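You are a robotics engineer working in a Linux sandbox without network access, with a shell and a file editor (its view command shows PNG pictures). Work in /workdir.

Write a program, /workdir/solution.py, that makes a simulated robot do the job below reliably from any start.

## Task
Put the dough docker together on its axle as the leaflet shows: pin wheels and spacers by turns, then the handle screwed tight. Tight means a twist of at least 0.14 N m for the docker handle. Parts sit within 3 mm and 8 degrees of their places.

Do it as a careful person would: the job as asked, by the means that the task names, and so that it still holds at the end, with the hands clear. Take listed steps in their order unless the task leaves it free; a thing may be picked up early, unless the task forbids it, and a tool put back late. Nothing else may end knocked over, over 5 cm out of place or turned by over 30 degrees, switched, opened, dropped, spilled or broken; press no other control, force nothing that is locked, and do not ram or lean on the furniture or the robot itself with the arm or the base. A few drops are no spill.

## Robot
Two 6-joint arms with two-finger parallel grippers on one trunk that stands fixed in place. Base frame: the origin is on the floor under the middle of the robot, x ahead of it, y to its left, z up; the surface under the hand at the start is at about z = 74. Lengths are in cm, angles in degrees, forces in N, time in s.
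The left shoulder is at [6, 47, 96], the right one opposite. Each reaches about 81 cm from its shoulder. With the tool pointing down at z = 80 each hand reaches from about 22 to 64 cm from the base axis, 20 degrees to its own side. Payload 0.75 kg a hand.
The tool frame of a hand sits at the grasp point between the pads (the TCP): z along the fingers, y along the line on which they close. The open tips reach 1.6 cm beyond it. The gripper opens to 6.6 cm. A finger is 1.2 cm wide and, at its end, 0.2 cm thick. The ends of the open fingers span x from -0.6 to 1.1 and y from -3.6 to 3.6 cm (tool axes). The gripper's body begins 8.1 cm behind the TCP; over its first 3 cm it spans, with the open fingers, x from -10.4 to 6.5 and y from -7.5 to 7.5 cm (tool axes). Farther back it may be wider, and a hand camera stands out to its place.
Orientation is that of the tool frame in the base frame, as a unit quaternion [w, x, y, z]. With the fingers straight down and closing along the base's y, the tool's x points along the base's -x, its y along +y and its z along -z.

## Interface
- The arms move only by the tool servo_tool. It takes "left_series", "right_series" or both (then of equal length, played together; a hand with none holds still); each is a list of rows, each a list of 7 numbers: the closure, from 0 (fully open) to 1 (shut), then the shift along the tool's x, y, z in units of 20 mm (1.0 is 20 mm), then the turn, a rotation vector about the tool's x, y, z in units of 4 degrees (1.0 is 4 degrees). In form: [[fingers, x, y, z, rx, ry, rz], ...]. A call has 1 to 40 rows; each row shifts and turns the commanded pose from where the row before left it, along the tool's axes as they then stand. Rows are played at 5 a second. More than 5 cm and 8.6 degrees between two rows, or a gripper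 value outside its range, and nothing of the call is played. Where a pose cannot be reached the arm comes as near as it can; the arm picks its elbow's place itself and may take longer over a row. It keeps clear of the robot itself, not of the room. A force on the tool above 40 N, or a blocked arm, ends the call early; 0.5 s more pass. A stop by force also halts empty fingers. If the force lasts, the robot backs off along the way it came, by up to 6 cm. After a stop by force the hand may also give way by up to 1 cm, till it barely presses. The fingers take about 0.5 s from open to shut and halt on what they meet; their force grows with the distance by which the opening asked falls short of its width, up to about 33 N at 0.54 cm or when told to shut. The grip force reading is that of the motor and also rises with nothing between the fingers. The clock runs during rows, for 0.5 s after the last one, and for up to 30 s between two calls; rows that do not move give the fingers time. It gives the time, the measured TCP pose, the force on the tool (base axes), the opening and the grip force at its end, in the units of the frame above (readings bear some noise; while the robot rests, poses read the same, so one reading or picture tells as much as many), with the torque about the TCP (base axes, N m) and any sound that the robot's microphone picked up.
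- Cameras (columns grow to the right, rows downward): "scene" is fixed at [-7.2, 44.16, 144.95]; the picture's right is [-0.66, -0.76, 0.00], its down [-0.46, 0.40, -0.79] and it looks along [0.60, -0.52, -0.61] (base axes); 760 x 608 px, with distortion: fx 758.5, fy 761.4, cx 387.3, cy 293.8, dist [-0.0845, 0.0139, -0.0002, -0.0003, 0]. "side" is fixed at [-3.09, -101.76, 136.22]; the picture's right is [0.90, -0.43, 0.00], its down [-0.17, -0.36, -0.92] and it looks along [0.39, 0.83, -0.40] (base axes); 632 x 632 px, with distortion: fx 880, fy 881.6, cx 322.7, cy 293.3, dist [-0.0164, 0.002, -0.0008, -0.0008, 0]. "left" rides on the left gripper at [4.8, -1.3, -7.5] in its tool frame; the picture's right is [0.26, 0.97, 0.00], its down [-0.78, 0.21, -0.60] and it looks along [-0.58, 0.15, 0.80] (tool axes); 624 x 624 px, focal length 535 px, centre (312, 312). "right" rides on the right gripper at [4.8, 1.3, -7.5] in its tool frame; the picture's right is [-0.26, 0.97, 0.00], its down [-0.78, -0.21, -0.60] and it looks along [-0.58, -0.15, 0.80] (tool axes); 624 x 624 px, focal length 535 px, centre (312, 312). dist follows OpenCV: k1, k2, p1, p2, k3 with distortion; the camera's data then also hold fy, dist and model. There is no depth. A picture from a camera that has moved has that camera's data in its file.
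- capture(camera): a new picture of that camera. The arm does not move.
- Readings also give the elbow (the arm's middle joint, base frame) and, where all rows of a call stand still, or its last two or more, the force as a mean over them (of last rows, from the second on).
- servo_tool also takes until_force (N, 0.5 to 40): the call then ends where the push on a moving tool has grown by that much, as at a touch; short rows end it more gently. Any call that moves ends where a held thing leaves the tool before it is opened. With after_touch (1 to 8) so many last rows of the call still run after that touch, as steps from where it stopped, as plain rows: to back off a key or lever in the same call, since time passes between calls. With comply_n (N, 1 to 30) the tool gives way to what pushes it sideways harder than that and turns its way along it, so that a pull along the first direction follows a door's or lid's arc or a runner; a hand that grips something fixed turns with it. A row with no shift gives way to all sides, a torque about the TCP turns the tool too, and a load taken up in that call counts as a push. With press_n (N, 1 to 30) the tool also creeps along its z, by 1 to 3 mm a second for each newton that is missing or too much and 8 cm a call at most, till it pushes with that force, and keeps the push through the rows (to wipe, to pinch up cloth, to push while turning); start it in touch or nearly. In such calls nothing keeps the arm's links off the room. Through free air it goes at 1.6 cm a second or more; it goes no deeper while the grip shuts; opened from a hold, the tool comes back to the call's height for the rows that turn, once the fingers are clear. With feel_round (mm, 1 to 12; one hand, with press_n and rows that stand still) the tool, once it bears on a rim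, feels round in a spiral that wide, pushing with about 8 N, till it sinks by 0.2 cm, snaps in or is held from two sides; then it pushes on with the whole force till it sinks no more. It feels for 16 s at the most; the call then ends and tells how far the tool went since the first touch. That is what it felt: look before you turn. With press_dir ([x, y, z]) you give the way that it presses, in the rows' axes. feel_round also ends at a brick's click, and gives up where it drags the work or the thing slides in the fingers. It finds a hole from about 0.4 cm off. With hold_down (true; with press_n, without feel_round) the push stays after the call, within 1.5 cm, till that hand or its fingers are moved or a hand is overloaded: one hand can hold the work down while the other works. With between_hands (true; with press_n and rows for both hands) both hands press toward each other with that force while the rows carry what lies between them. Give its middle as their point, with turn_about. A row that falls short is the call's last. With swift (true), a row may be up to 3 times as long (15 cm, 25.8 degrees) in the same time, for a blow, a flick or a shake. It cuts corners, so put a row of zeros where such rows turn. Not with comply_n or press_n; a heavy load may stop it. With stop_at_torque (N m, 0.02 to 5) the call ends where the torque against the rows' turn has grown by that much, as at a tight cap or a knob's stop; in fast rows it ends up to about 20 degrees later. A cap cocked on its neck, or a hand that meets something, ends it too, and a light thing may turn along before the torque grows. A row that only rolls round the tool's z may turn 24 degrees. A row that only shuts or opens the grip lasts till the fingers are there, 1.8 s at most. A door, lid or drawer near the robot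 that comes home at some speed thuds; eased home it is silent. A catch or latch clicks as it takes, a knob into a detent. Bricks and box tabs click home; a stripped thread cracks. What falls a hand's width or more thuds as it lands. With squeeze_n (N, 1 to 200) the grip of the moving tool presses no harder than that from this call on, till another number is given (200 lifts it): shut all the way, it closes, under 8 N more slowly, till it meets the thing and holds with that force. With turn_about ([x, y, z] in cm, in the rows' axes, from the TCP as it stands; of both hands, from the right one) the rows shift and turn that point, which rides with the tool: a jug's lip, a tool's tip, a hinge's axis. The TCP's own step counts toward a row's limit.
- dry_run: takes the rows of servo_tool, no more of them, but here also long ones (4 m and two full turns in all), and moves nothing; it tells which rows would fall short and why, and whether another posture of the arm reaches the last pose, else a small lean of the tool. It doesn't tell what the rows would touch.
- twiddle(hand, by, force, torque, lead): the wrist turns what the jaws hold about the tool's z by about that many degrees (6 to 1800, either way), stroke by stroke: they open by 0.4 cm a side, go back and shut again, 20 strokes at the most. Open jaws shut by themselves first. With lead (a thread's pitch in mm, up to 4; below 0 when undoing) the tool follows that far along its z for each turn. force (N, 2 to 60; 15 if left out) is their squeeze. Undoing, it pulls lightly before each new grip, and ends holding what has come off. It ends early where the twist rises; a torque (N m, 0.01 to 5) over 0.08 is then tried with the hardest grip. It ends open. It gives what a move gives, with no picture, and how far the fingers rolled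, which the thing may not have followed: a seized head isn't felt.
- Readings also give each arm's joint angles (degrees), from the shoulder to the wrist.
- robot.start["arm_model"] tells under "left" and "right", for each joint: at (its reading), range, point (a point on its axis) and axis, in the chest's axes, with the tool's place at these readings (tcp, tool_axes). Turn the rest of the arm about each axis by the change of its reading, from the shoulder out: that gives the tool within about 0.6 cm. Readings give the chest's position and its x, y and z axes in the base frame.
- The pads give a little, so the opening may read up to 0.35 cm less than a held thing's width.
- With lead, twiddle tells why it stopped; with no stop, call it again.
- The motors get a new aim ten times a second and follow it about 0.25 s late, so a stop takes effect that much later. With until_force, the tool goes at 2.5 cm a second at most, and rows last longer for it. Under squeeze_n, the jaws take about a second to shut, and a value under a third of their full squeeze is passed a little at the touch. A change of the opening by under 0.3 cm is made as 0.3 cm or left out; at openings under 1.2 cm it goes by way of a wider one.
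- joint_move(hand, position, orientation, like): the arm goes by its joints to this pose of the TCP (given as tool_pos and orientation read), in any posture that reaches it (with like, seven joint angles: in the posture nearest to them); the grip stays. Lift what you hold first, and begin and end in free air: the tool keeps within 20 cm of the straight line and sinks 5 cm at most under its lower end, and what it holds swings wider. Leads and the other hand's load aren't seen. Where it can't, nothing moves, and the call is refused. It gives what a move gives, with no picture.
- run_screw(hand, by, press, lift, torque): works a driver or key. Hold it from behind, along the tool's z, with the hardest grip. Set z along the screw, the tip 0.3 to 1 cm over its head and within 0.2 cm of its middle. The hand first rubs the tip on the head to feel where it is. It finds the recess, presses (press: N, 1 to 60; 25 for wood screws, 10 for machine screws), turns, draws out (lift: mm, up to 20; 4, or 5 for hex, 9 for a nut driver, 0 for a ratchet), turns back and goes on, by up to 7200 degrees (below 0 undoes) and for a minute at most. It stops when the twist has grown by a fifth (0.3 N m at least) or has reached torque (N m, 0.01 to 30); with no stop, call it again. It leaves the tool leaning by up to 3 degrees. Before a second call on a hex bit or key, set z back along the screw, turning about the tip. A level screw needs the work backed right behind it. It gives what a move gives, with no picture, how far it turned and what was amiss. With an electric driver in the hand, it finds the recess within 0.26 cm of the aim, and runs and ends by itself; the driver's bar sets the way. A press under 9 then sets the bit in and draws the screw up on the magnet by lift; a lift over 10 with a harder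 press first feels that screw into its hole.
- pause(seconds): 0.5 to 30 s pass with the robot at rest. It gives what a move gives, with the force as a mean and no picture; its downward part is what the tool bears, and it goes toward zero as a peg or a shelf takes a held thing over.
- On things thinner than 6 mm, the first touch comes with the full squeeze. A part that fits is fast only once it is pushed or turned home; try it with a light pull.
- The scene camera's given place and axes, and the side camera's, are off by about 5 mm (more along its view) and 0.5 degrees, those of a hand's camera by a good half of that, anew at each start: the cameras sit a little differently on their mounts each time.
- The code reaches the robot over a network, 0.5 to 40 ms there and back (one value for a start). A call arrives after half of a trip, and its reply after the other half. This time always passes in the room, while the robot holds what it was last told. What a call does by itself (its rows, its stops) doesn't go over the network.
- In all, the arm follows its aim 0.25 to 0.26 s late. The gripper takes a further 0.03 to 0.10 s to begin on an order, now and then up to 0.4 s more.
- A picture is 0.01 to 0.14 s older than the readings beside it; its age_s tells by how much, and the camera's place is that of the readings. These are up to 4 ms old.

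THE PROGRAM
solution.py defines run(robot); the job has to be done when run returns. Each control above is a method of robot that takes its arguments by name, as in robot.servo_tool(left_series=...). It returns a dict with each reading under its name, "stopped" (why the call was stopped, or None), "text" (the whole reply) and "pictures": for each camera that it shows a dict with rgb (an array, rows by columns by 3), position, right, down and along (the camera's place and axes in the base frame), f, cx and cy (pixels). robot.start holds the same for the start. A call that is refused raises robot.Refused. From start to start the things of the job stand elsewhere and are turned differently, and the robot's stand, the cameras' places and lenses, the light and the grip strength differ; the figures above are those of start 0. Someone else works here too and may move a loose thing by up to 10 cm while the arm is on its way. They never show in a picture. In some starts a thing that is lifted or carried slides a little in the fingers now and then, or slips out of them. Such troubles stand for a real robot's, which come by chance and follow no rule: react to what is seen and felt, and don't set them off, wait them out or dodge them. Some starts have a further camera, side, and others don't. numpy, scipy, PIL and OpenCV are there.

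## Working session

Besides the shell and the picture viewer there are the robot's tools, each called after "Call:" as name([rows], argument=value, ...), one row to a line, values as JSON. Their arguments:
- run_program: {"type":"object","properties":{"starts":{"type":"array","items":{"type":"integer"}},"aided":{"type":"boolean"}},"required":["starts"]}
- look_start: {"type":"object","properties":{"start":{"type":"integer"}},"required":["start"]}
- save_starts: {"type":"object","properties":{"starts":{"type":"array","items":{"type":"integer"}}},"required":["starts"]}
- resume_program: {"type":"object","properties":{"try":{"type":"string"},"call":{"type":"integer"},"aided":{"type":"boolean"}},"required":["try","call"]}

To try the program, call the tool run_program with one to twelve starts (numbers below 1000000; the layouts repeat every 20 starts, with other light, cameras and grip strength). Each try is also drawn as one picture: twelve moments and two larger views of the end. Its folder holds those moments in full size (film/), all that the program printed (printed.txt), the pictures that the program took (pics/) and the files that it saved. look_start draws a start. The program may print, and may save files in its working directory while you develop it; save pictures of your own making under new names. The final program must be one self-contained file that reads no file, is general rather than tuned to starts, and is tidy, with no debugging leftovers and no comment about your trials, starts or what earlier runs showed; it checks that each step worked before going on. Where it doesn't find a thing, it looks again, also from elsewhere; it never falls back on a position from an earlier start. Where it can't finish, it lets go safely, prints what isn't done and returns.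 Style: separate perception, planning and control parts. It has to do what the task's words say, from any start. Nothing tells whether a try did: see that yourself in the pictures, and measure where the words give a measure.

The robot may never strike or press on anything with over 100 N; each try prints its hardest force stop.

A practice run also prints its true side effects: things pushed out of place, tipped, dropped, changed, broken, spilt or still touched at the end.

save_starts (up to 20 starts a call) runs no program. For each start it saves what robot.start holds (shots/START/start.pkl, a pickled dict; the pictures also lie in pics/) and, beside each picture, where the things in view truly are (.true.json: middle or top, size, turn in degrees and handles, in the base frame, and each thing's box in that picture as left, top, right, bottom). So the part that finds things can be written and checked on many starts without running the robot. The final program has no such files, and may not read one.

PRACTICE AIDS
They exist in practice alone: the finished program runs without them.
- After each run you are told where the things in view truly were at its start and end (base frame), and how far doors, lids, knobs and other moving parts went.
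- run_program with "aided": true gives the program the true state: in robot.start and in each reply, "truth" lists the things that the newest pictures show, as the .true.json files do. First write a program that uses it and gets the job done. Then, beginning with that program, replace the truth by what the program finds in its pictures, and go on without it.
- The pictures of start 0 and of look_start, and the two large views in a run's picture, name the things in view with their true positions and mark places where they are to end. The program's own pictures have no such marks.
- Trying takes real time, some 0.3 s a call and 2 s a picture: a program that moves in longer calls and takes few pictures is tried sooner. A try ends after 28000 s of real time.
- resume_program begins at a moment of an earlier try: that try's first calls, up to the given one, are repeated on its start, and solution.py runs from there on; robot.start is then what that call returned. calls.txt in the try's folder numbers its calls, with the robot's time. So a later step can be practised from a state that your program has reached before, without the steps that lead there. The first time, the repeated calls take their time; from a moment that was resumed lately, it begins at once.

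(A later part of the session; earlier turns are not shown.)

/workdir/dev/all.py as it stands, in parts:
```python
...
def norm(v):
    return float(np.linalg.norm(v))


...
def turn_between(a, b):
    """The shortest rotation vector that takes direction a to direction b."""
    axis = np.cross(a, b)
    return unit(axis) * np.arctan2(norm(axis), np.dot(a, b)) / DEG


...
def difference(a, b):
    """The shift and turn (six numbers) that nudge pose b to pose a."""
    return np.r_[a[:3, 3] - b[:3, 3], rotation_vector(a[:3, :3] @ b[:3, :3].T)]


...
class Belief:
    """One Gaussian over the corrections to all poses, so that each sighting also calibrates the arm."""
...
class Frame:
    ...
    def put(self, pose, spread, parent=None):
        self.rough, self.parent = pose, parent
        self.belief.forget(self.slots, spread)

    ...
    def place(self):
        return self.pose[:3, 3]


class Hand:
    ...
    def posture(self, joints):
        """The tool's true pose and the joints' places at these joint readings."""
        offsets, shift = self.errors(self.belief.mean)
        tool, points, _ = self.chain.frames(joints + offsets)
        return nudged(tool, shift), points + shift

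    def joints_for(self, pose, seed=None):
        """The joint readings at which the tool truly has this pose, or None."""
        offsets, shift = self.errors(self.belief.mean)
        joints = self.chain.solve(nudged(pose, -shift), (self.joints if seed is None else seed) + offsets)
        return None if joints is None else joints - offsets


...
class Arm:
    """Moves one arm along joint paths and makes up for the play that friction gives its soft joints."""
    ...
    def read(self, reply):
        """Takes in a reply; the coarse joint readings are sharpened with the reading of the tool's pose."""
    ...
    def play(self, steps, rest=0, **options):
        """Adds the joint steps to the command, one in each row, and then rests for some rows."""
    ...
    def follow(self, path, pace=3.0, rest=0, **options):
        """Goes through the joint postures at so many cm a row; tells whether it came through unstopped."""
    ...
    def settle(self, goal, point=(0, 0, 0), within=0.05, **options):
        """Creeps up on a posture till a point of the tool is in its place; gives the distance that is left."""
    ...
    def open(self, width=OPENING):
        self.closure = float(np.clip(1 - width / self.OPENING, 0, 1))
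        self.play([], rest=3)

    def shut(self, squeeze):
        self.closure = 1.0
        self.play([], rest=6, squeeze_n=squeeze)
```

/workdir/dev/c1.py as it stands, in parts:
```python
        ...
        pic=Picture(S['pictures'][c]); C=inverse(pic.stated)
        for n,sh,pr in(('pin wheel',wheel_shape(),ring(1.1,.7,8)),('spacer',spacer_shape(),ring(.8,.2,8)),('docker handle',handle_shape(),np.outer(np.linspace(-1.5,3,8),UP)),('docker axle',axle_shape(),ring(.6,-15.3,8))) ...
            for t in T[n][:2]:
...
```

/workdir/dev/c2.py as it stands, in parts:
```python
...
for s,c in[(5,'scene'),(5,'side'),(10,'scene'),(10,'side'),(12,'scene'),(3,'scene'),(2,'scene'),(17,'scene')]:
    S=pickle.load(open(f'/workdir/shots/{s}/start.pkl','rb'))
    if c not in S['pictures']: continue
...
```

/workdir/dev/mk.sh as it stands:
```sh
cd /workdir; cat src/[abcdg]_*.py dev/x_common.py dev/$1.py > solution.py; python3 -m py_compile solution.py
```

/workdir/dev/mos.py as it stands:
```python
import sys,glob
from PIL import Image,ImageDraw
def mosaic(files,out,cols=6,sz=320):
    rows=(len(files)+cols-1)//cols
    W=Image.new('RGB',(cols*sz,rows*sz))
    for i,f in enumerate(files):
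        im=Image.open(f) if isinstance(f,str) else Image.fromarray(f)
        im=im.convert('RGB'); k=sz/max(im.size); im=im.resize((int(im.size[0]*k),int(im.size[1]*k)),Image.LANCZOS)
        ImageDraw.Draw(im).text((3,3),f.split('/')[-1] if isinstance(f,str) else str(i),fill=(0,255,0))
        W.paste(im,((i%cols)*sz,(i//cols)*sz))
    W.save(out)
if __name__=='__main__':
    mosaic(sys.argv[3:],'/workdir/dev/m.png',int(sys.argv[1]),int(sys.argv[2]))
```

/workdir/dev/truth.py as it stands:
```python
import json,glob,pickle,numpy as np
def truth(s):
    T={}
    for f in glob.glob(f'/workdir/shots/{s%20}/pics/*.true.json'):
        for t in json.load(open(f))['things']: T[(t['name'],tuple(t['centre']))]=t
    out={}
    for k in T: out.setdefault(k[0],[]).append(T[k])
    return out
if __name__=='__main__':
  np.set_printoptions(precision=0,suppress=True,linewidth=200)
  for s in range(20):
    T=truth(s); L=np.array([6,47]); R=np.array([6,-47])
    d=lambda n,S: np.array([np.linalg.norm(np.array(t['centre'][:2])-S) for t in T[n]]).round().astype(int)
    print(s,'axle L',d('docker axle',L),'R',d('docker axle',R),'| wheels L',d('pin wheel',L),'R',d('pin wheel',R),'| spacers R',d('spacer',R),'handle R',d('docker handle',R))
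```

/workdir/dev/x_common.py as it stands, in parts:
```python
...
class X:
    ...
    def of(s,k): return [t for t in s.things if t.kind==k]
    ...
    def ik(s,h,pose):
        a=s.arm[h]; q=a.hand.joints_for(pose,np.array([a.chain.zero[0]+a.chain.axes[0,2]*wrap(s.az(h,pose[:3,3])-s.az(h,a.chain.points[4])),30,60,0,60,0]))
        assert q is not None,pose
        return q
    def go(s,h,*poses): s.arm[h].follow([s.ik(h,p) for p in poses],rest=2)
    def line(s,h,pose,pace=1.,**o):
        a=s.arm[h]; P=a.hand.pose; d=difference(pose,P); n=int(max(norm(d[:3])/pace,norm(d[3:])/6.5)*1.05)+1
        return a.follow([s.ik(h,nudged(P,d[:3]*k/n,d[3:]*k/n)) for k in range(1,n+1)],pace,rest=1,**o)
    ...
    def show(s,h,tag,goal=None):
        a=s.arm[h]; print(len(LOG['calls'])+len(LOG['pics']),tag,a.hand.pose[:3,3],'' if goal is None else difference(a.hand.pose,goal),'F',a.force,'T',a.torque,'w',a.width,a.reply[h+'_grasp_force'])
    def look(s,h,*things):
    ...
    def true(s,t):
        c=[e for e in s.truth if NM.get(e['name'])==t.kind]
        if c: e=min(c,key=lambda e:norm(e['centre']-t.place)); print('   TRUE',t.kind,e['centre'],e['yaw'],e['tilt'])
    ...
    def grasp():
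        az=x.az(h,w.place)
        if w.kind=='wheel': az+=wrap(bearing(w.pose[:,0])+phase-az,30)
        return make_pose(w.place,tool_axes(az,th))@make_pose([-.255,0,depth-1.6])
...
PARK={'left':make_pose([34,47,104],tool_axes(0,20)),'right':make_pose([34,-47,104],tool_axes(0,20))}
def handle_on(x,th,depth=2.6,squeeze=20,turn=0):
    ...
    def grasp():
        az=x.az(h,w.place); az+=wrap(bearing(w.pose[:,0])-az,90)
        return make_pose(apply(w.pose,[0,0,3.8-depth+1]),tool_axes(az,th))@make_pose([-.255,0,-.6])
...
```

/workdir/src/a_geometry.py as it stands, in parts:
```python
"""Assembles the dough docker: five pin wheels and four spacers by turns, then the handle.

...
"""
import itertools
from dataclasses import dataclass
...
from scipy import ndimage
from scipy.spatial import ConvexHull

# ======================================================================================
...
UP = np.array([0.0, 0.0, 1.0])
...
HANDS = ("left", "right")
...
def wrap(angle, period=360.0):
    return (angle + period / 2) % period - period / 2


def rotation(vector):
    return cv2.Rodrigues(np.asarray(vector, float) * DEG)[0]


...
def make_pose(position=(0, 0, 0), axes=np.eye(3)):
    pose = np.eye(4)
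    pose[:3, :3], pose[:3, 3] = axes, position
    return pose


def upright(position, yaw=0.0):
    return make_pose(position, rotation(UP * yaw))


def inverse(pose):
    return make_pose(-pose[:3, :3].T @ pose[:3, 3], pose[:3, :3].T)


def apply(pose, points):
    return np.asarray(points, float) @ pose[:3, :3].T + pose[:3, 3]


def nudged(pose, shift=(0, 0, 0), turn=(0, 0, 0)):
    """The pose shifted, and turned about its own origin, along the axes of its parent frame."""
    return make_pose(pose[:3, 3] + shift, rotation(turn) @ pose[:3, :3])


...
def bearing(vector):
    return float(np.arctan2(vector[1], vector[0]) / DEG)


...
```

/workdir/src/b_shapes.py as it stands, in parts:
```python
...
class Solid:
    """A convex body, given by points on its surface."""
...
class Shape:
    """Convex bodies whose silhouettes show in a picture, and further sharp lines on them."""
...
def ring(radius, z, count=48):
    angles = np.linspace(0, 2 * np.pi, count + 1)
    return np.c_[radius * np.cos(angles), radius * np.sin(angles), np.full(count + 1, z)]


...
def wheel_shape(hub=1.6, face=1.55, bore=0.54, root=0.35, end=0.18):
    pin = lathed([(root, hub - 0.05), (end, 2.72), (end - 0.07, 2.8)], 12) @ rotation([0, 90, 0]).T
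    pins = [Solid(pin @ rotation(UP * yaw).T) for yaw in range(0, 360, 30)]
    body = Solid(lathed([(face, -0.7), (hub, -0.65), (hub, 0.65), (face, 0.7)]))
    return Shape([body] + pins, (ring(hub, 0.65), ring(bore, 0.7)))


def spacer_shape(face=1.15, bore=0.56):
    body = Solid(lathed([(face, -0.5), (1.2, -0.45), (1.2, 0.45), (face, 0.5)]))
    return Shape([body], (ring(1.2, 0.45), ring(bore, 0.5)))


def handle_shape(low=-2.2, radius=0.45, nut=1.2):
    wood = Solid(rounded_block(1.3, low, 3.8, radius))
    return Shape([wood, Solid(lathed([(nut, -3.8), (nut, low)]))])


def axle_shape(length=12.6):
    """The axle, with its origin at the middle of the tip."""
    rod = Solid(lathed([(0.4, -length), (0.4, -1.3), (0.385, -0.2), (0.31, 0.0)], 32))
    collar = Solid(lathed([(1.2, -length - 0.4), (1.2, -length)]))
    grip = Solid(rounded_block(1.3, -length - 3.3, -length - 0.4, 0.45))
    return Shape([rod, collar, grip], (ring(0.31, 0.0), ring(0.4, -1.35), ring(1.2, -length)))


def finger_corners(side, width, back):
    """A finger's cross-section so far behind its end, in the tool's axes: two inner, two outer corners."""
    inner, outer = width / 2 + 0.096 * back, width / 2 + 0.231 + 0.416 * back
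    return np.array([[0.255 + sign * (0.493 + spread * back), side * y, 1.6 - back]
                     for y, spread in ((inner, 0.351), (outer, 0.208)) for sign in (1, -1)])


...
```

```bash
cd /workdir && python3 - <<'E'
s=open('src/b_shapes.py').read()
s=s.rstrip('\n')+'''


def is_white(hue, saturation, value):
    return (saturation < 0.33) & (value > 110)


def is_red(hue, saturation, value):
    return (np.abs(wrap(hue - 3)) < 15) & (saturation > 0.4) & (value > 25)


def is_wood(hue, saturation, value):
    return (np.abs(hue - 32) < 13) & (saturation > 0.35) & (value > 40)


@dataclass(frozen=True)
class Grip:
    """A way to hold a part: the turn and the height of the line between the pads, and the tips' reach beyond it."""
    turn: float
    height: float
    depth: float


@dataclass(eq=False)
class Kind:
    name: str
    shape: Shape
    radius: float       # of the cylinder that encloses it
    half: float         # half of its height
    period: float       # the least turn that leaves it looking the same; 0 for a round thing
    colour: object      # tells whether hue, saturation and value are those of its patch
    patch: np.ndarray
    width: float = 0.0  # between the shut fingers
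    grips: tuple = ()   # the best one first
    pitch: float = 0.0  # the angle between its axis and the fingers that shows it best

    @functools.cached_property
    def hull(self):
        return Shape([Solid(np.vstack([solid.points[::3] for solid in self.shape.solids]))])


TABLE_HEIGHT = 74.0
BOARD_HEIGHT = TABLE_HEIGHT + 1.2
COLLAR_RISE = 0.8       # a peg's collar holds its part so far above the board
ROD_LENGTH = 12.6
AXLE_LENGTH = 21.0      # from the table, as it stands in its socket

WHEEL = Kind("pin wheel", wheel_shape(), 2.8, 0.7, 30, is_white, ring(1.1, 0.7, 6)[1:],
             5.45, (Grip(15, 0, 1.1), Grip(0, 0, 0.7), Grip(0, 0, 0.4)), 30)
SPACER = Kind("spacer", spacer_shape(), 1.2, 0.5, 0, is_red, ring(0.85, 0.3, 6)[1:],
              2.35, (Grip(0, 0, 0.7), Grip(0, 0, 0.25)), 25)
HANDLE = Kind("handle", handle_shape(), 1.65, 3.8, 90, is_wood, np.outer(np.linspace(-1, 3, 6), UP),
              2.55, (Grip(0, 2.0, 1.1),), 15)
AXLE = Kind("axle", axle_shape(ROD_LENGTH), 0.4, 0.0, 90, is_wood, ring(0.6, -ROD_LENGTH - 2.8, 6)[1:])
STACKING_ORDER = (WHEEL, SPACER) * 4 + (WHEEL,)


'''
s=s.replace("def axle_shape(length=12.6)","def axle_shape(length=12.6)")
open('src/b_shapes.py','w').write(s)
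s=open('src/a_geometry.py').read()
s=s.replace("import itertools","import functools\nimport itertools")
open('src/a_geometry.py','w').write(s)
E
cat > src/f_planning.py <<'E'
# ======================================================================================
# Planning
# ======================================================================================


def tool_axes(heading, pitch):
    """The axes of a tool that points down, raised by the pitch toward the heading, with its camera behind."""
    return rotation(UP * heading) @ rotation([0, -pitch, 0]) @ np.diag([-1.0, 1.0, -1.0])


def heading_of(tool):
    return bearing(np.cross(tool[:3, 1], UP))


def backed(tool, distance):
    return tool @ make_pose([0, 0, -distance])


def gripping(grip, heading, pitch):
    """The tool's pose in the frame of the part that it grips."""
    return make_pose(UP * grip.height, tool_axes(heading, pitch)) @ make_pose([-PAD_MIDDLE, 0, grip.depth - TIP_REACH])


def row_of_balls(start, end, count):
    """Balls (x, y, z, radius) evenly spaced from one to another."""
    return np.linspace(np.array(start, float), np.array(end, float), count)


@functools.lru_cache(maxsize=None)
def gripper_balls(width):
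    """Balls that fill the gripper, but for the ends of its fingers, in the tool's axes."""
    balls = [row_of_balls((x, -6.3, -9.4, 1.5), (x, 6.3, -9.4, 1.5), 7) for x in (-2, 0, 2)]
    balls += [row_of_balls((0, 0, -13, 3.4), (0, 0, -20, 4.2), 3),
              row_of_balls((-9, 0, -12.4, 3), (-5, 0, -13.4, 2), 3),
              row_of_balls((5.5, -1.5, -8.4, 1.2), (5.5, 1.5, -8.4, 1.2), 2)]
    for side in (-1, 1):
        balls += [row_of_balls((PAD_MIDDLE, side * (width / 2 + 0.5), -0.2, 0.6),
                               (x, side * (width / 2 + 1.9), -5.8, 1.4), 4) for x in (-2.3, 2.8)]
    return np.vstack(balls)


def strain(joints):
    """How near a posture comes to a singular one or to the joints' ends; infinite if it is too near."""
    if joints is None:
        return np.inf
    _, shoulder, elbow, forearm, wrist, roll = joints
    if not (-70 < shoulder < 68 and 12 < elbow < 165 and abs(forearm) < 120 and 14 < wrist < 122 and abs(roll) < 165):
        return np.inf
    near = np.maximum([(38 - elbow) / 14, (32 - wrist) / 10, (wrist - 105) / 12], 0)
    return float(near @ near + (forearm / 60) ** 2 + (roll / 100) ** 2)


@dataclass
class Choice:
    """A pose of a tool, with its cost and the posture that reaches it."""
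    cost: float
    tool: np.ndarray
    joints: np.ndarray


def cheapest(choices):
    best = min(choices, key=lambda choice: choice.cost, default=None)
    return best if best and np.isfinite(best.cost) else None


class Planner:
    """Chooses postures and paths for one arm that keep clear of the things, the table and the other arm."""
    APPROACH = 4.5      # the fingers come at a part along their length from so far
    LIFT = 2.5
    PITCHES = (0, 8, 15, 22, 30, 35, 40, 45)
    PLATFORM = np.array([11.3, -12.0])      # the front edge of the robot's stand, ahead of and above a shoulder

    def __init__(self, scene, arm):
        self.scene, self.arm, self.hand = scene, arm, arm.hand
        self.shoulder = arm.chain.shoulder

    def outward(self, place):
        return bearing(place - self.shoulder)

    def reach(self, tool):
        """The elbow-up posture that gives the tool this pose, or None."""
        chain = self.arm.chain
        base = chain.zero[0] + wrap(self.outward(apply(tool, chain.wrist)) - self.outward(chain.points[4]))
        return self.hand.joints_for(tool, np.array([base, 20, 80, 0, 60, wrap(base - heading_of(tool))]))

    @staticmethod
    def balls(arm, joints, width):
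        tool, points = arm.hand.posture(joints)
        gripper = gripper_balls(round(width, 1))
        return tool, np.vstack([np.c_[apply(tool, gripper[:, :3]), gripper[:, 3]],
                                row_of_balls((*points[4], 4.0), (*points[2], 4.5), 8)])

    def clearance(self, joints, width=OPENING, spared=None, load=None):
        """The least gap between the arm, with its load, and all but the spared thing."""
        tool, balls = self.balls(self.arm, joints, width)
        if load:
            ends = apply(tool @ load.local, np.outer([-1, 1], UP) * max(load.kind.half - load.kind.radius / 2, 0))
            balls = np.vstack([balls, row_of_balls(*np.c_[ends, [load.kind.radius] * 2], 3)])
        centres = balls[:, :3]
        gaps = [centres[:, 2] - BOARD_HEIGHT + 0.6 * (balls[:, 3] < 1) * 2.5,
                ((centres - self.shoulder)[:, ::2] - self.PLATFORM).max(axis=1)]
        for pose, radius, half in self.scene.cylinders(spared):
            local = apply(inverse(pose), centres)
            outside = np.c_[np.hypot(local[:, 0], local[:, 1]) - radius, np.abs(local[:, 2]) - half]
            gaps.append(np.hypot(*np.maximum(outside, 0).T) + np.minimum(outside.max(axis=1), 0))
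        others = self.balls(self.arm.other, self.arm.other.joints, OPENING)[1]
        gaps.append((cdist(centres, others[:, :3]) - others[:, 3] - 2.5).min(axis=1))
        return float((np.min(gaps, axis=0) - balls[:, 3]).min())

    def judge(self, tools, cost=0.0, least=0.5, **room):
        """The choice of the first of some poses, at the cost of the worst of them."""
        postures, worst = [], 0.0
        for tool in tools:
            postures.append(self.reach(tool))
            effort = strain(postures[-1])
            gap = self.clearance(postures[-1], **room) if np.isfinite(effort) else -np.inf
            if gap < least:
                return Choice(np.inf, tools[0], None)
            worst = max(worst, effort + max(least + 1.2 - gap, 0) ** 2)
        return Choice(cost + worst, tools[0], postures[0])

    def grasps(self, part, grip, pitch):
        kind = part.kind
        ways_up = [np.eye(4)] + [make_pose(axes=rotation([180, 0, 0]))] * (kind is not HANDLE)
        for way_up, heading in itertools.product(ways_up, np.arange(grip.turn, 360, kind.period or 15)):
            tool = part.pose @ way_up @ gripping(grip, heading, pitch)
            tips = apply(tool, np.vstack([finger_corners(side, kind.width + 1, 0) for side in (-1, 1)]))
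            turn = wrap(heading_of(tool) - self.outward(part.place))
            if tool[2, 2] < -0.6 and abs(turn) < 100 and tips[:, 2].min() > part.ground + 0.03:
                yield self.judge([tool, backed(tool, self.APPROACH), nudged(tool, UP * self.LIFT)], spared=part)

    def on_axle(self, hold, spin, height):
        """The tool's pose that has a held part on the axle's line, its middle so high above the tip."""
        return self.scene.axle.pose @ upright(UP * height, spin) @ inverse(hold)

    def threading(self, kind, hold, width):
        """The best spin to put a held part on the axle with, and the cost; wheels go on gap to pin."""
        first = kind.period / 2 * sum(part.kind is kind for part in self.scene.stack)
        options = []
        for spin in np.arange(0, 360, kind.period if kind is WHEEL else 15) + first:
            tools = [self.on_axle(hold, spin, height) for height in (kind.half + 2.2, self.scene.seat(kind) + 2.5)]
            if abs(wrap(heading_of(tools[0]) - self.outward(self.scene.axle.place))) < 40:
                options.append((self.judge(tools, least=0.2, width=width).cost, spin))
        return min(options, default=(np.inf, None))

    def pick(self, part):
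        """The best grasp of a part with which it can also be put on the axle."""
        choices = []
        for rank, grip in enumerate(part.kind.grips):
            for pitch in self.PITCHES:
                onward = self.threading(part.kind, inverse(gripping(grip, grip.turn, pitch)), part.kind.width)[0]
                if np.isfinite(onward) and (grasp := cheapest(self.grasps(part, grip, pitch))):
                    grasp.cost += onward + rank + ((pitch - part.kind.pitch) / 15) ** 2
                    grasp.info = (rank, pitch, round(wrap(heading_of(grasp.tool) - self.outward(part.place))))
                    choices.append(grasp)
            if choices and cheapest(choices).cost < rank + 2.5:
                break
        return cheapest(choices)


E
python3 - <<'E'
s=open('/workdir/src/a_geometry.py').read()
s=s.replace("from scipy.spatial import ConvexHull","from scipy.spatial import ConvexHull\nfrom scipy.spatial.distance import cdist")
open('/workdir/src/a_geometry.py','w').write(s)
s=open('/workdir/src/b_shapes.py').read()
s=s.replace('''def finger_corners''','''OPENING = 6.6       # of a gripper, at its widest
PAD_MIDDLE = 0.255  # along the tool's x
TIP_REACH = 1.6     # along the tool's z


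def finger_corners''').replace("[[0.255 + sign","[[PAD_MIDDLE + sign").replace("side * y, 1.6 - back","side * y, TIP_REACH - back")
open('/workdir/src/b_shapes.py','w').write(s)
E
cat > src/e_scene.py <<'E'
# ======================================================================================
# Perception: the scene
# ======================================================================================


class Thing(Frame):
    def __init__(self, belief, kind, pose, spread):
        super().__init__(belief, pose, spread)
        self.kind = kind

    @property
    def ground(self):
        """The height of the surface round a part that lies loose."""
        upness = abs(self.pose[2, 2])
        lowest = self.place[2] - self.kind.half * upness - self.kind.width / 2 * np.sqrt(max(1 - upness ** 2, 0))
        return lowest - COLLAR_RISE * (lowest > BOARD_HEIGHT + COLLAR_RISE / 2)


class Scene:
    def __init__(self):
        self.axle, self.loose, self.stack = None, [], []

    def seat(self, kind):
        """How high above the axle's tip the middle of the next part comes to rest."""
        return sum(2 * part.kind.half for part in self.stack) + kind.half - ROD_LENGTH

    def cylinders(self, spared=None):
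        """Pose, radius and half height of cylinders that enclose what stands on the table."""
        found = [(part.pose, part.kind.radius, part.kind.half) for part in self.loose + self.stack
                 if part is not spared]
        if self.axle:
            for top, radius in ((0, AXLE.radius), (-ROD_LENGTH, 1.7), (-15.5, 3.6)):
                half = (AXLE_LENGTH + top) / 2
                found.append((self.axle.pose @ make_pose(UP * (top - half)), radius, half))
        return found


E
cat > dev/p1.py <<'E'
from lib import *
class R: pass
for s in eval(sys.argv[1]):
    r=R(); r.start=pickle.load(open(f'/workdir/shots/{s}/start.pkl','rb')); T=truth(s); b=Belief(); A={h:Arm(r,h,b) for h in HANDS}; A['left'].other=A['right']; A['right'].other=A['left']
    for h in HANDS: A[h].hand.joints=np.array([-10. if h=='right' else 10*A[h].chain.axes[0,2],-28,123,0,65,0])
    sc=Scene(); P={h:Planner(sc,A[h]) for h in HANDS}
    for n,k in(('pin wheel',WHEEL),('spacer',SPACER),('docker handle',HANDLE)): sc.loose+=[Thing(b,k,upright(t['centre'],t['yaw']),np.ones(6)) for t in T[n]]
    sc.axle=Thing(b,AXLE,upright([*T['docker axle'][0]['centre'][:2],95],-90),np.ones(6)); t0=time.time(); print('layout',s)
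    for k in STACKING_ORDER+(HANDLE,):
        o=[]
        for p in sc.loose:
            if p.kind is k:
                c=[(c.cost,h,c.info) for h in HANDS if (c:=P[h].pick(p))]; o.append((min(c) if c else (99,'-',()),p))
        best=min(o,key=lambda e:e[0][0]); f=lambda e:'%s%.1f%s'%(e[1][0],e[0],str(e[2]).replace(' ',''))
        if not sc.stack: print('   first',' '.join(f(e[0]) for e in o),end='\n   ')
        print(k.name[0],f(best[0]),end=' ')
        best[1].put(make_pose(UP*sc.seat(k)),np.ones(6),sc.axle); sc.loose.remove(best[1]); sc.stack.append(best[1])
    print('%.0fs'%(time.time()-t0))
E
cd dev; python3 -c "
import pickle
print(pickle.load(open('/workdir/shots/0/start.pkl','rb'))['arm_model']['left'])"; (python3 p1.py "range(0,10)" > o1.txt 2>&1 & python3 p1.py "range(10,20)" > o2.txt 2>&1; wait); cat o1.txt o2.txt
```

```text
{'at': [22.0, 2.53, 0.0, 82.84, -0.05, 95.8, 21.92], 'range': [[-175.0, 175.0], [-104.0, 70.0], [0.0, 0.0], [2.0, 178.0], [-175.0, 175.0], [-105.0, 126.0], [-175.0, 175.0]], 'point': [[6.0, 47.0, -4.8], [6.0, 47.0, 0.0], [6.0, 47.0, 0.0], [12.74, 44.28, 29.71], [31.23, 36.81, 31.32], [40.47, 33.07, 32.13], [40.27, 33.16, 21.66]], 'axis': [[0.0, 0.0, -1.0], [0.3746, 0.9272, 0.0], [0.0, 0.0, 0.0], [0.3746, 0.9272, 0.0], [-0.9242, 0.3734, -0.0807], [0.3746, 0.9272, 0.0009], [0.0187, -0.0085, 0.9998]], 'slides': [False, False, False, False, False, False, False], 'tcp': [40.1, 33.24, 12.16], 'tool_axes': [[-0.9998, 0.0004, 0.0179], [0.0006, 1.0, 0.0085], [-0.0179, 0.0085, -0.9998]]}
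layout 0
   first r0.1(0,30,7) l3.2(0,40,59) l2.0(0,40,36) l2.9(0,40,75) l3.7(0,35,51)
   p r0.1(0,30,7) s r0.6(0,22,11) p l2.0(0,40,36) s r0.9(0,15,3) p l2.3(0,40,89) s r0.9(0,15,6) p l2.9(0,40,75) s r1.3(0,15,29) p l2.3(0,40,81) h r0.5(0,22,-26) 15s
layout 1
   first r1.6(0,30,-16) r1.1(0,30,-28) r0.9(0,30,-11) r0.7(0,30,-14) r7.1(2,45,-12)
   p r0.7(0,30,-14) s r1.8(0,15,-40) p r0.4(0,22,14) s r2.1(0,15,-60) p r0.2(0,30,2) s r2.1(0,15,-64) p r0.1(0,30,-11) s r2.6(0,15,-83) p r4.0(0,45,3) h r0.2(0,15,-29) 15s
layout 2
   first r1.6(0,30,34) r1.0(0,30,-10) l1.6(0,30,42) r0.9(0,30,3) l2.3(0,30,95)
   p r0.9(0,30,3) s r1.9(0,15,-48) p r0.3(0,22,4) s r2.2(0,15,69) p r0.3(0,30,-10) s r2.4(0,15,64) p l1.4(0,30,42) s r2.7(0,15,78) p l2.1(0,30,95) h r0.2(0,15,-22) 19s
layout 3
   first r1.0(0,30,-16) r0.5(0,30,2) l1.4(0,30,29) l2.3(0,30,95) l2.0(0,30,43)
   p r0.5(0,30,2) s r1.4(0,15,-32) p r0.2(0,30,14) s r1.8(0,15,50) p l0.6(0,22,-1) s r1.8(0,15,-54) p l1.2(0,22,43) s r2.3(0,15,-62) p l2.0(0,22,65) h r0.3(0,15,-36) 18s
layout 4
   first r0.3(0,30,13) r0.8(0,30,1) l1.5(0,30,53) l2.3(0,30,99) l2.1(0,30,71)
   p r0.3(0,30,13) s l0.5(0,30,0) p l0.6(0,22,23) s r1.0(0,15,-13) p r0.7(0,35,-29) s r1.2(0,15,24) p l1.5(0,22,-49) s r1.7(0,15,48) p l2.0(0,22,69) h r0.3(0,15,-34) 21s
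layout 5
   first r2.7(0,30,-59) r2.3(0,30,-39) r2.2(0,30,-50) r1.6(0,30,-24) r1.6(0,30,24)
   p r1.6(0,30,24) s r2.3(0,15,-72) p r0.3(0,22,6) s r2.6(0,15,78) p r0.5(0,22,-20) s r2.8(0,15,85) p r0.9(0,22,-39) s r3.0(0,22,88) p r0.9(0,22,31) h r0.3(0,8,-15) 18s
layout 6
   first r0.6(0,30,26) r0.3(0,30,-17) l0.7(0,30,29) r0.8(0,35,-3) l1.7(0,30,48)
   p r0.3(0,30,-17) s r1.4(0,15,-33) p r0.3(0,22,-4) s r1.7(0,15,52) p r0.2(0,35,-3) s r1.9(0,15,-55) p l0.7(0,30,29) s r2.3(0,15,-74) p l1.6(0,30,48) h r0.1(0,15,-23) 16s
layout 7
   first r0.7(0,30,7) r1.6(0,35,-8) l1.5(0,30,39) l2.4(0,30,91) l2.2(0,30,90)
   p r0.7(0,30,7) s r1.8(0,15,-51) p l0.9(0,22,-21) s r2.0(0,15,51) p r0.7(0,35,-8) s r2.3(0,15,-71) p l1.7(0,22,60) s r2.5(0,15,79) p l1.9(0,22,61) h r0.1(0,15,-12) 21s
layout 8
   first r2.1(0,30,39) r2.1(0,30,-61) r2.0(0,30,-42) r1.0(0,30,-14) r1.0(0,30,5)
   p r1.0(0,30,5) s r1.7(0,15,-53) p r0.4(0,22,-14) s r2.0(0,15,-62) p r0.4(0,22,-1) s r2.2(0,15,-59) p r0.4(0,22,9) s r2.6(0,15,80) p r1.2(0,22,-72) h r0.4(0,15,-40) 17s
layout 9
   first r2.1(0,30,-35) r1.7(0,30,-47) r0.9(0,30,-1) r1.1(0,30,26) r0.8(0,30,-17)
   p r0.8(0,30,-17) s r1.2(0,15,-22) p r0.3(0,22,-1) s r1.5(0,15,-45) p r0.3(0,22,-4) s r1.7(0,15,-44) p r0.4(0,22,-17) s r2.1(0,15,67) p r0.8(0,22,25) h r0.4(0,15,-41) 12s
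layout 10
   first r2.7(0,30,-60) r2.2(0,30,-42) r1.4(0,30,4) r1.8(0,30,-30) r1.3(0,30,-13)
   p r1.3(0,30,-13) s r1.9(0,15,-53) p r0.3(0,22,0) s r2.1(0,15,-65) p r0.3(0,22,4) s r2.4(0,15,73) p r0.4(0,22,-12) s r2.7(0,15,-77) p r0.9(0,22,30) h r0.1(0,15,13) 15s
layout 11
   first r1.4(0,30,18) r1.2(0,30,-25) l1.2(0,30,27) r1.6(0,35,-10) l2.0(0,30,76)
   p l1.2(0,30,27) s r2.3(0,15,-73) p r0.4(0,22,-12) s r2.5(0,15,76) p r0.2(0,30,5) s r2.7(0,15,84) p r0.7(0,35,-10) s r3.0(0,22,86) p l1.8(0,30,76) h r0.2(0,15,-17) 20s
layout 12
   first r2.9(0,30,-34) r2.7(0,30,-44) r2.3(0,30,35) r1.8(0,30,1) r1.8(0,30,20)
   p r1.8(0,30,1) s r2.0(0,15,60) p r0.3(0,22,-10) s r2.1(0,15,-58) p r0.6(0,22,-25) s r2.6(0,15,79) p r0.5(0,22,16) s r2.7(0,15,-88) p r0.8(0,22,26) h r0.0(0,15,7) 17s
layout 13
   first r2.6(0,30,43) r2.5(0,30,-57) r2.0(0,30,22) r1.4(0,30,-10) r1.4(0,30,9)
   p r1.4(0,30,-10) s r2.1(0,15,-65) p r0.4(0,22,9) s r2.1(0,15,-67) p r0.4(0,22,3) s r2.6(0,15,-79) p r0.4(0,22,-8) s r2.6(0,15,-82) p r0.4(0,22,13) h r0.0(0,15,1) 17s
layout 14
   first r2.3(0,30,-49) r1.9(0,30,-30) r1.5(0,30,-12) r1.2(0,30,14) r1.4(0,30,-29)
   p r1.2(0,30,14) s r1.5(0,15,-44) p r0.3(0,22,1) s r1.7(0,15,-48) p r0.4(0,22,-12) s r2.0(0,15,55) p r0.6(0,22,0) s r2.3(0,15,-67) p r0.8(0,22,-19) h r0.1(0,15,-19) 12s
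layout 15
   first r1.6(0,30,-40) r1.0(0,30,-23) r0.8(0,30,-6) r0.7(0,30,-9) r4.1(1,40,-7)
   p r0.7(0,30,-9) s r1.3(0,15,-35) p r0.4(0,22,-10) s r1.6(0,15,-40) p r0.3(0,30,7) s r1.8(0,15,49) p r0.1(0,30,-6) s r2.2(0,15,-61) p r2.3(1,40,-7) h r0.2(0,15,-25) 12s
layout 16
   first r0.5(0,30,-17) r1.3(0,30,-28) l1.4(0,30,29) l2.3(0,30,94) l2.0(0,30,42)
   p r0.5(0,30,-17) s l0.5(0,30,-5) p l0.4(0,22,-1) s r1.2(0,15,-14) p l1.1(0,15,12) s r1.5(0,15,-35) p l1.2(0,15,-8) s r2.1(0,15,-54) p l1.9(0,22,64) h r0.1(0,15,-21) 21s
layout 17
   first r0.7(0,30,4) r0.5(0,30,-10) l2.2(0,40,-31) r2.3(0,40,4) l2.6(0,40,-72)
   p r0.5(0,30,-10) s r1.4(0,15,-38) p r0.3(0,22,4) s r1.5(0,15,33) p r1.8(0,40,4) s r2.1(0,15,-55) p l1.8(0,40,-31) s r2.1(0,15,64) p l2.6(0,40,78) h r0.0(0,15,-2) 14s
layout 18
   first r0.1(0,30,1) l1.3(0,30,24) l0.2(0,30,2) l1.8(0,30,-51) l1.3(0,30,47)
   p r0.1(0,30,1) s r1.4(0,15,-33) p l0.1(0,30,2) s r1.6(0,15,38) p l1.0(0,30,-36) s r2.0(0,15,54) p l1.2(0,30,47) s r2.2(0,15,67) p l1.7(0,30,-51) h r0.0(0,15,-10) 15s
layout 19
   first r1.1(0,30,22) r0.9(0,30,-21) l1.0(0,35,22) l2.2(0,35,97) l1.9(0,35,-49)
   p r0.9(0,30,-21) s r1.9(0,15,-54) p r0.4(0,22,-8) s r2.0(0,15,63) p l1.0(0,35,22) s r2.5(0,15,78) p l1.8(0,35,-49) s r2.5(0,15,79) p r1.7(0,40,-7) h r0.0(0,15,-2) 18s
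```

```bash
cd /workdir && cat > dev/x4.py <<'E'
def main(x):
    if x.axle.place[0]>45: return screw(x)
    W=sorted(x.of('wheel'),key=lambda t:norm(t.place-x.arm['right'].chain.shoulder)); S=sorted(x.of('spacer'),key=lambda t:-norm(t.place-x.arm['right'].chain.shoulder))
    x.go('left',PARK['left'])
    probe(x,'right',S[0],15,0,20,.7); probe(x,'right',W[0],30,15,20,1.1)
def probe(x,h,w,th,phase,squeeze,depth):
    a=x.arm[h]; A=x.axle
    def grasp():
        az=x.az(h,w.place)
        if w.kind=='wheel': az+=wrap(bearing(w.pose[:,0])+phase-az,30)
        return make_pose(w.place,tool_axes(az,th))@make_pose([-.255,0,depth-1.6])
    back=lambda P,d:P@make_pose([0,0,-d])
    x.go(h,nudged(back(grasp(),6),UP*18),back(grasp(),12)); x.look(h,w)
    x.go(h,back(grasp(),4.5)); x.look(h,w)
    x.line(h,grasp()); x.settle(h,grasp(),within=.1); a.shut(squeeze)
    hold=lambda:w.put(inverse(a.hand.pose)@w.pose,[.3]*3+[6]*3,a.hand)
    hold(); x.line(h,nudged(a.hand.pose,UP*3)); hold(); x.look(h,w)
    def over(z,off=(0,0,0)):
        az=x.az(h,A.place)-bearing(np.cross(a.hand.pose[:3,1],UP)); ax=A.pose[:3,2]
        R=rotation(UP*az)@w.pose[:3,:3]; R=rotation(turn_between(R[:,2],ax))@R
        return make_pose(A.place+ax*z+rotation(UP*x.az(h,A.place))@off,R)@inverse(w.local)
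    half=.7 if w.kind=='wheel' else .5
    x.go(h,nudged(back(a.hand.pose,4),UP*18),back(over(3),4)); hold(); x.look(h,w,A)
    for off in[(.25,0,0),(0,.3,0),(-.35,0,0),(0,-.45,0),(.55,0,0),(-.8,0,0)]:
        x.go(h,over(half+2.3)); hold(); x.look(h,w,A); print('OFF',off)
        x.line(h,over(half+.25,off)); x.settle(h,over(half+.25,off),within=.07); x.look(h); x.true(w); x.true(A); g=over(-half,off); L=w.local
        x.line(h,g,.3,until_force=10); x.show(h,'in',g); hold(); x.look(h,w); x.true(w); print('   slid',difference(w.local,L))
        x.line(h,nudged(g,UP*3.5))
    x.go(h,over(half+2.3)); hold(); x.look(h,w,A); x.line(h,over(half+.25)); x.settle(h,over(half+.25),within=.07); x.line(h,over(-3),.4); a.open(); x.line(h,back(a.hand.pose,10))
def screw(x):
    a,w,A,over=handle_on(x,30,squeeze=25); h='right'
    x.line(h,over(2.5),.3,until_force=10); x.show(h,'in',over(3.8))
    P0=over(2.9)
    def arc(t0,t1,dz,n): return [x.ik(h,nudged(upright(A.place,t)@make_pose(-A.place)@P0,UP*dz)) for t in np.linspace(t0,t1,n+1)[1:]]
    now=lambda:difference(a.hand.pose,P0)[5]
    def sh(tag): print(tag,'%.1f'%now(),'F',a.force,'T',a.torque,a.width)
    for i in range(16):
        ok=a.follow(arc(now(),-45,-.3-i*.03,14),rest=0,stop_at_torque=.08); sh('turned')
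        if not ok and i>13: break
        if not ok: a.follow(arc(now(),-45,-.3-i*.03,14))
        a.open(5.5); a.follow(arc(now(),45,-i*.03,14),rest=1); a.shut(200)
    for i in range(70):
        q=arc(now(),now()-2,-.7,2); a.play([q[1]-q[0]]*2,rest=1); sh('more')
        if abs(a.torque[2])>2 or a.width>2.9 or now()<-50: break
    x.look('left'); x.true(w); x.true(A)
    a.open()
E
sh dev/mk.sh x4
```

```text
(no output)
```

Call:
run_program(starts=[18,9], aided=true)

```text
start 18: the program ran to its end; ended at 271 s after 143 calls; force stops 0; side effects: none; picture: runs/009_start18/film.png
truly, at the start (base frame, cm): pin wheel middle [38.7, 12.5, 76.7], turned -103.0 degrees; spacer middle [32.3, -23.9, 76.5], turned 20.0 degrees; pin wheel middle [47.2, 10.6, 76.7], turned -92.0 degrees; spacer middle [35.0, -31.4, 76.5], turned 20.0 degrees; pin wheel middle [55.8, 8.7, 76.7], turned -81.0 degrees; spacer middle [39.3, -21.4, 76.5], turned 20.0 degrees; pin wheel middle [44.9, 20.5, 76.7], turned -70.0 degrees; spacer middle [42.0, -28.9, 76.5], turned 20.0 degrees; pin wheel middle [53.5, 18.6, 76.7], turned -59.0 degrees; docker handle middle [48.7, -22.2, 79.8], turned -70.0 degrees; peg board middle [48.2, 15.1, 75.4], turned -103.0 degrees; docker axle middle [45.5, -5.5, 84.9], turned -90.0 degrees; peg board middle [41.2, -25.0, 75.4], turned -70.0 degrees
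truly, at the end (base frame, cm): pin wheel middle [38.7, 12.5, 76.7], turned -103.0 degrees; spacer middle [32.3, -23.9, 76.5], turned 20.0 degrees; pin wheel middle [47.2, 10.6, 76.7], turned -92.0 degrees; spacer middle [35.0, -31.4, 76.5], turned 20.0 degrees; pin wheel middle [55.8, 8.7, 76.7], turned -81.0 degrees; spacer middle [39.3, -21.4, 76.5], turned 20.0 degrees; pin wheel middle [44.9, 20.5, 76.7], turned -70.0 degrees; spacer middle [42.0, -28.9, 76.5], turned 20.0 degrees; pin wheel middle [53.5, 18.6, 76.7], turned -59.0 degrees; docker handle middle [45.5, -5.5, 97.4], turned -46.0 degrees; docker axle middle [45.5, -5.5, 84.9], turned -92.0 degrees; peg board middle [48.2, 15.1, 75.4], turned -103.0 degrees; peg board middle [41.2, -25.0, 75.4], turned -70.0 degrees; docker leaflet middle [78.4, -2.9, 87.3], turned -81.0 degrees
0.18  0.07] 2.49
turned -44.9 F [-1.7 -3.6  1.5] T [ 0.07 -0.09  0.09] 2.49
turned -44.7 F [-1.9 -3.5  1.1] T [-0.07 -0.07  0.08] 2.49
turned -44.7 F [-1.3 -4.5  1. ] T [-0.01 -0.14  0.04] 2.49
turned -45.1 F [-2.2 -3.6 -1.2] T [ 0.22 -0.1   0.05] 2.49
turned -44.7 F [-1.7 -4.7 -0.7] T [ 0.14 -0.16  0.06] 2.49
turned -45.2 F [-2.4 -3.6  0.1] T [ 0.05 -0.18  0.1 ] 2.49
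turned -44.6 F [-2.6 -4.1  1. ] T [ 0.08 -0.16  0.1 ] 2.49
turned -44.7 F [-1.3 -4.6 -0.6] T [ 0.14 -0.18  0.06] 2.49
turned -44.8 F [-3.1 -3.3  1. ] T [ 0.09 -0.19  0.07] 2.49
turned -45.1 F [-2.  -3.9 -0.5] T [ 0.09 -0.17  0.1 ] 2.49
turned -44.7 F [-1.6 -4.3  1.6] T [-0.09 -0.03  0.07] 2.49
more 43.0 F [1.  1.3 3.8] T [-0.02  0.16  0.1 ] 2.52
more 41.1 F [2.  2.7 5.4] T [0.02 0.14 0.06] 2.52
more 39.1 F [3.2 2.8 3.8] T [-0.01  0.2   0.11] 2.52
more 37.1 F [3.2 3.  4.7] T [-0.02  0.14  0.05] 2.52
more 34.9 F [2.3 2.8 4.5] T [-0.07  0.17  0.06] 2.52
more 32.7 F [3.6 3.  4.4] T [0.12 0.12 0.06] 2.52
more 30.8 F [3.2 1.8 4.3] T [-0.02  0.25  0.05] 2.52
more 29.0 F [2.6 2.8 5.5] T [0.02 0.23 0.06] 2.49
more 27.2 F [2.7 2.  5.2] T [-0.07 -0.01  0.09] 2.49
more 25.1 F [2.1 2.6 4.1] T [0.05 0.14 0.08] 2.49
more 22.8 F [2.8 3.2 4.5] T [0.06 0.08 0.1 ] 2.49
more 21.0 F [1.7 2.4 4.3] T [ 0.04 -0.01  0.11] 2.49
more 19.1 F [2.8 2.8 4.5] T [-0.03  0.1   0.11] 2.49
more 17.1 F [1.1 1.1 3.8] T [ 0.05 -0.06  0.16] 2.49
more 15.1 F [2.3 2.6 5. ] T [0.02 0.09 0.14] 2.49
more 13.1 F [2.3 1.8 4.2] T [-0.01  0.01  0.22] 2.49
more 11.2 F [2.4 2.4 4.2] T [ 0.06 -0.06  0.2 ] 2.49
more 9.0 F [2.1 2.5 4.3] T [ 0.05 -0.05  0.23] 2.49
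more 7.3 F [-0.5  0.9  3.5] T [ 0.12 -0.04  0.26] 2.49
more 5.4 F [-0.3  0.6  3.1] T [ 0.13 -0.04  0.24] 2.49
more 3.2 F [0.2 1.8 3.7] T [ 0.05 -0.05  0.24] 2.49
more 1.4 F [0.8 1.8 5.3] T [-0.02 -0.02  0.26] 2.49
more -0.6 F [ 0.2 -0.4  3.1] T [ 0.17 -0.13  0.27] 2.49
more -2.8 F [0.7 1.  4.8] T [-0.16  0.12  0.26] 2.49
more -4.1 F [-2.9 -1.9  3.5] T [ 0.09 -0.1   0.55] 2.52
more -5.9 F [-1.3 -1.8  3. ] T [ 0.15 -0.07  0.7 ] 2.52
more -7.9 F [-0.8 -0.6  3.3] T [-0.1   0.14  0.89] 2.58
more -9.6 F [-0.9 -1.2  0.2] T [0.07 0.01 0.92] 2.61
more -11.7 F [-1.1 -2.7  1.3] T [-0.07  0.08  1.03] 2.67
more -13.3 F [-1.  -1.3 -0.5] T [0.07 0.1  1.1 ] 2.73
more -15.6 F [-0.3 -1.8 -1.5] T [0.23 0.07 1.15] 2.81
more -17.7 F [-0.6 -2.8  0.2] T [0.09 0.03 0.97] 2.87
more -19.8 F [ 0.  -1.  -1.9] T [0.24 0.   0.94] 2.96
   TRUE handle [45.4, -5.6, 97.4] -47.0 0
   TRUE axle [45.5, -5.5, 84.9] -93.0 0

start 9: the program ran to its end; ended at 287 s after 155 calls; force stops 0; side effects: none; picture: runs/009_start9/film.png
truly, at the start (base frame, cm): pin wheel middle [32.0, -3.7, 76.7], turned -81.0 degrees; spacer middle [42.5, -28.4, 76.5], turned -33.0 degrees; pin wheel middle [40.7, -2.4, 76.7], turned -70.0 degrees; spacer middle [38.1, -35.1, 76.5], turned -33.0 degrees; pin wheel middle [49.4, -1.0, 76.7], turned -59.0 degrees; spacer middle [48.8, -32.5, 76.5], turned -33.0 degrees; pin wheel middle [35.0, 6.1, 76.7], turned -48.0 degrees; spacer middle [44.4, -39.2, 76.5], turned -33.0 degrees; pin wheel middle [43.7, 7.4, 76.7], turned -37.0 degrees; docker handle middle [53.7, -40.5, 79.8], turned -123.0 degrees; docker axle middle [45.5, -15.5, 84.9], turned -90.0 degrees; peg board middle [40.0, 2.2, 75.4], turned -81.0 degrees; peg board middle [47.0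, -36.1, 75.4], turned -123.0 degrees
truly, at the end (base frame, cm): pin wheel middle [32.0, -3.7, 76.7], turned -81.0 degrees; spacer middle [42.5, -28.4, 76.5], turned -33.0 degrees; pin wheel middle [40.7, -2.4, 76.7], turned -70.0 degrees; spacer middle [38.1, -35.1, 76.5], turned -33.0 degrees; pin wheel middle [49.4, -1.0, 76.7], turned -59.0 degrees; spacer middle [48.8, -32.5, 76.5], turned -33.0 degrees; pin wheel middle [35.0, 6.1, 76.7], turned -48.0 degrees; spacer middle [44.4, -39.2, 76.5], turned -33.0 degrees; pin wheel middle [43.7, 7.4, 76.7], turned -37.0 degrees; docker handle middle [41.9, -22.7, 76.5], turned 101.0 degrees; docker axle middle [45.5, -15.5, 84.9], turned -91.0 degrees; peg board middle [40.0, 2.2, 75.4], turned -81.0 degrees; peg board middle [47.0, -36.1, 75.4], turned -123.0 degrees; docker leaflet middle [77.4, -15.9, 87.3], turned -97.0 degrees

more 38.5 F [ 4.4  1.9 -0.1] T [0.03 0.06 0.07] 0.0
more 36.0 F [3.8 2.1 0.9] T [0.01 0.03 0.04] 0.0
more 34.4 F [ 2.3  1.2 -0.4] T [ 0.   -0.05  0.04] 0.0
more 32.3 F [ 2.4  0.9 -1. ] T [ 0.03 -0.03  0.01] 0.0
more 30.0 F [3.6 1.9 0.5] T [0.01 0.06 0.04] 0.0
more 28.2 F [2.9 2.  0.8] T [-0.02  0.02  0.01] 0.0
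more 26.3 F [2.9 2.8 0.8] T [0.   0.05 0.08] 0.0
more 24.3 F [ 3.9  1.7 -0.1] T [-0.05  0.05  0.04] 0.0
more 22.3 F [ 3.1  2.4 -0.1] T [-0.01  0.04  0.03] 0.0
more 20.1 F [3.2 2.6 0.2] T [-0.01  0.02  0.02] 0.0
more 18.1 F [3.2 1.8 0.5] T [-0.02  0.02  0.05] 0.0
more 16.1 F [4.6 2.7 0.2] T [-0.04  0.04  0.  ] 0.0
more 14.1 F [ 3.   1.4 -0.4] T [-0.03 -0.03  0.04] 0.0
more 12.1 F [3.5 2.  0.3] T [ 0.01 -0.02  0.02] 0.0
more 10.2 F [4.8 1.9 0.1] T [0.01 0.04 0.06] 0.0
more 7.9 F [ 3.9  2.  -0.4] T [-0.03  0.05  0.03] 0.0
more 6.0 F [2.5 2.3 0.4] T [-0.04  0.06  0.08] 0.0
more 4.0 F [3.  2.9 1.1] T [-0.04  0.01  0.06] 0.0
more 1.9 F [ 0.7  0.9 -1.5] T [ 0.01 -0.04  0.04] 0.0
more -0.1 F [2.4 0.9 0.2] T [-0.03 -0.05  0.05] 0.0
more -2.1 F [2.  1.7 0.1] T [ 0.   -0.03  0.03] 0.0
more -4.2 F [ 0.5  0.6 -0.6] T [ 0.03 -0.02  0.05] 0.0
more -6.3 F [ 1.1  0.3 -0.9] T [ 0.01 -0.04  0.  ] 0.0
more -8.3 F [ 0.3  0.5 -1.7] T [0.04 0.04 0.03] 0.0
more -10.4 F [-1.4 -1.5 -1.8] T [ 0.01 -0.02  0.  ] 0.0
more -12.3 F [-0.1 -1.2 -1.1] T [-0.03  0.    0.03] 0.0
more -14.3 F [-1.2 -2.4 -1.3] T [ 0.03 -0.05  0.04] 0.0
more -16.3 F [-2.7 -3.3 -1.7] T [ 0.01 -0.02  0.01] 0.0
more -18.6 F [-2.3 -3.7 -0.7] T [ 0.05 -0.03  0.06] 0.0
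more -20.2 F [-2.3 -2.7 -1.7] T [-0.01 -0.03  0.04] 0.0
more -22.3 F [-1.9 -2.5  0.1] T [-0.02  0.01  0.02] 0.0
more -24.4 F [-2.9 -3.5 -0.8] T [0.04 0.02 0.06] 0.0
more -26.6 F [-2.7 -3.9 -1.1] T [0.02 0.   0.08] 0.0
more -28.3 F [-2.8 -2.8 -1. ] T [0.05 0.01 0.01] 0.0
more -30.3 F [-2.3 -2.6 -0.9] T [ 0.05 -0.02  0.03] 0.0
more -32.4 F [-2.7 -3.3 -1.2] T [ 0.03 -0.03  0.03] 0.0
more -34.3 F [-2.9 -2.6 -0.5] T [ 0.01 -0.03  0.03] 0.0
more -36.7 F [-2.1 -3.  -1.1] T [0.05 0.01 0.05] 0.0
more -38.3 F [-3.4 -3.1 -0.9] T [ 0.03 -0.01  0.02] 0.0
more -40.4 F [-2.7 -3.8 -0.6] T [-0.01  0.05  0.03] 0.0
more -42.3 F [-1.8 -3.2 -0.2] T [0.02 0.02 0.03] 0.0
more -44.3 F [-2.3 -2.9 -0.9] T [0.03 0.   0.05] 0.0
more -46.4 F [-2.9 -3.6 -1.4] T [0.05 0.02 0.07] 0.0
more -48.4 F [-2.9 -2.7 -0.5] T [ 0.03 -0.01  0.02] 0.0
more -50.5 F [-3.4 -3.5 -0.5] T [ 0.02 -0.01  0.04] 0.0
   TRUE handle [41.9, -22.7, 76.5] 101.0 90
   TRUE axle [45.5, -15.5, 84.9] -91.0 0
```

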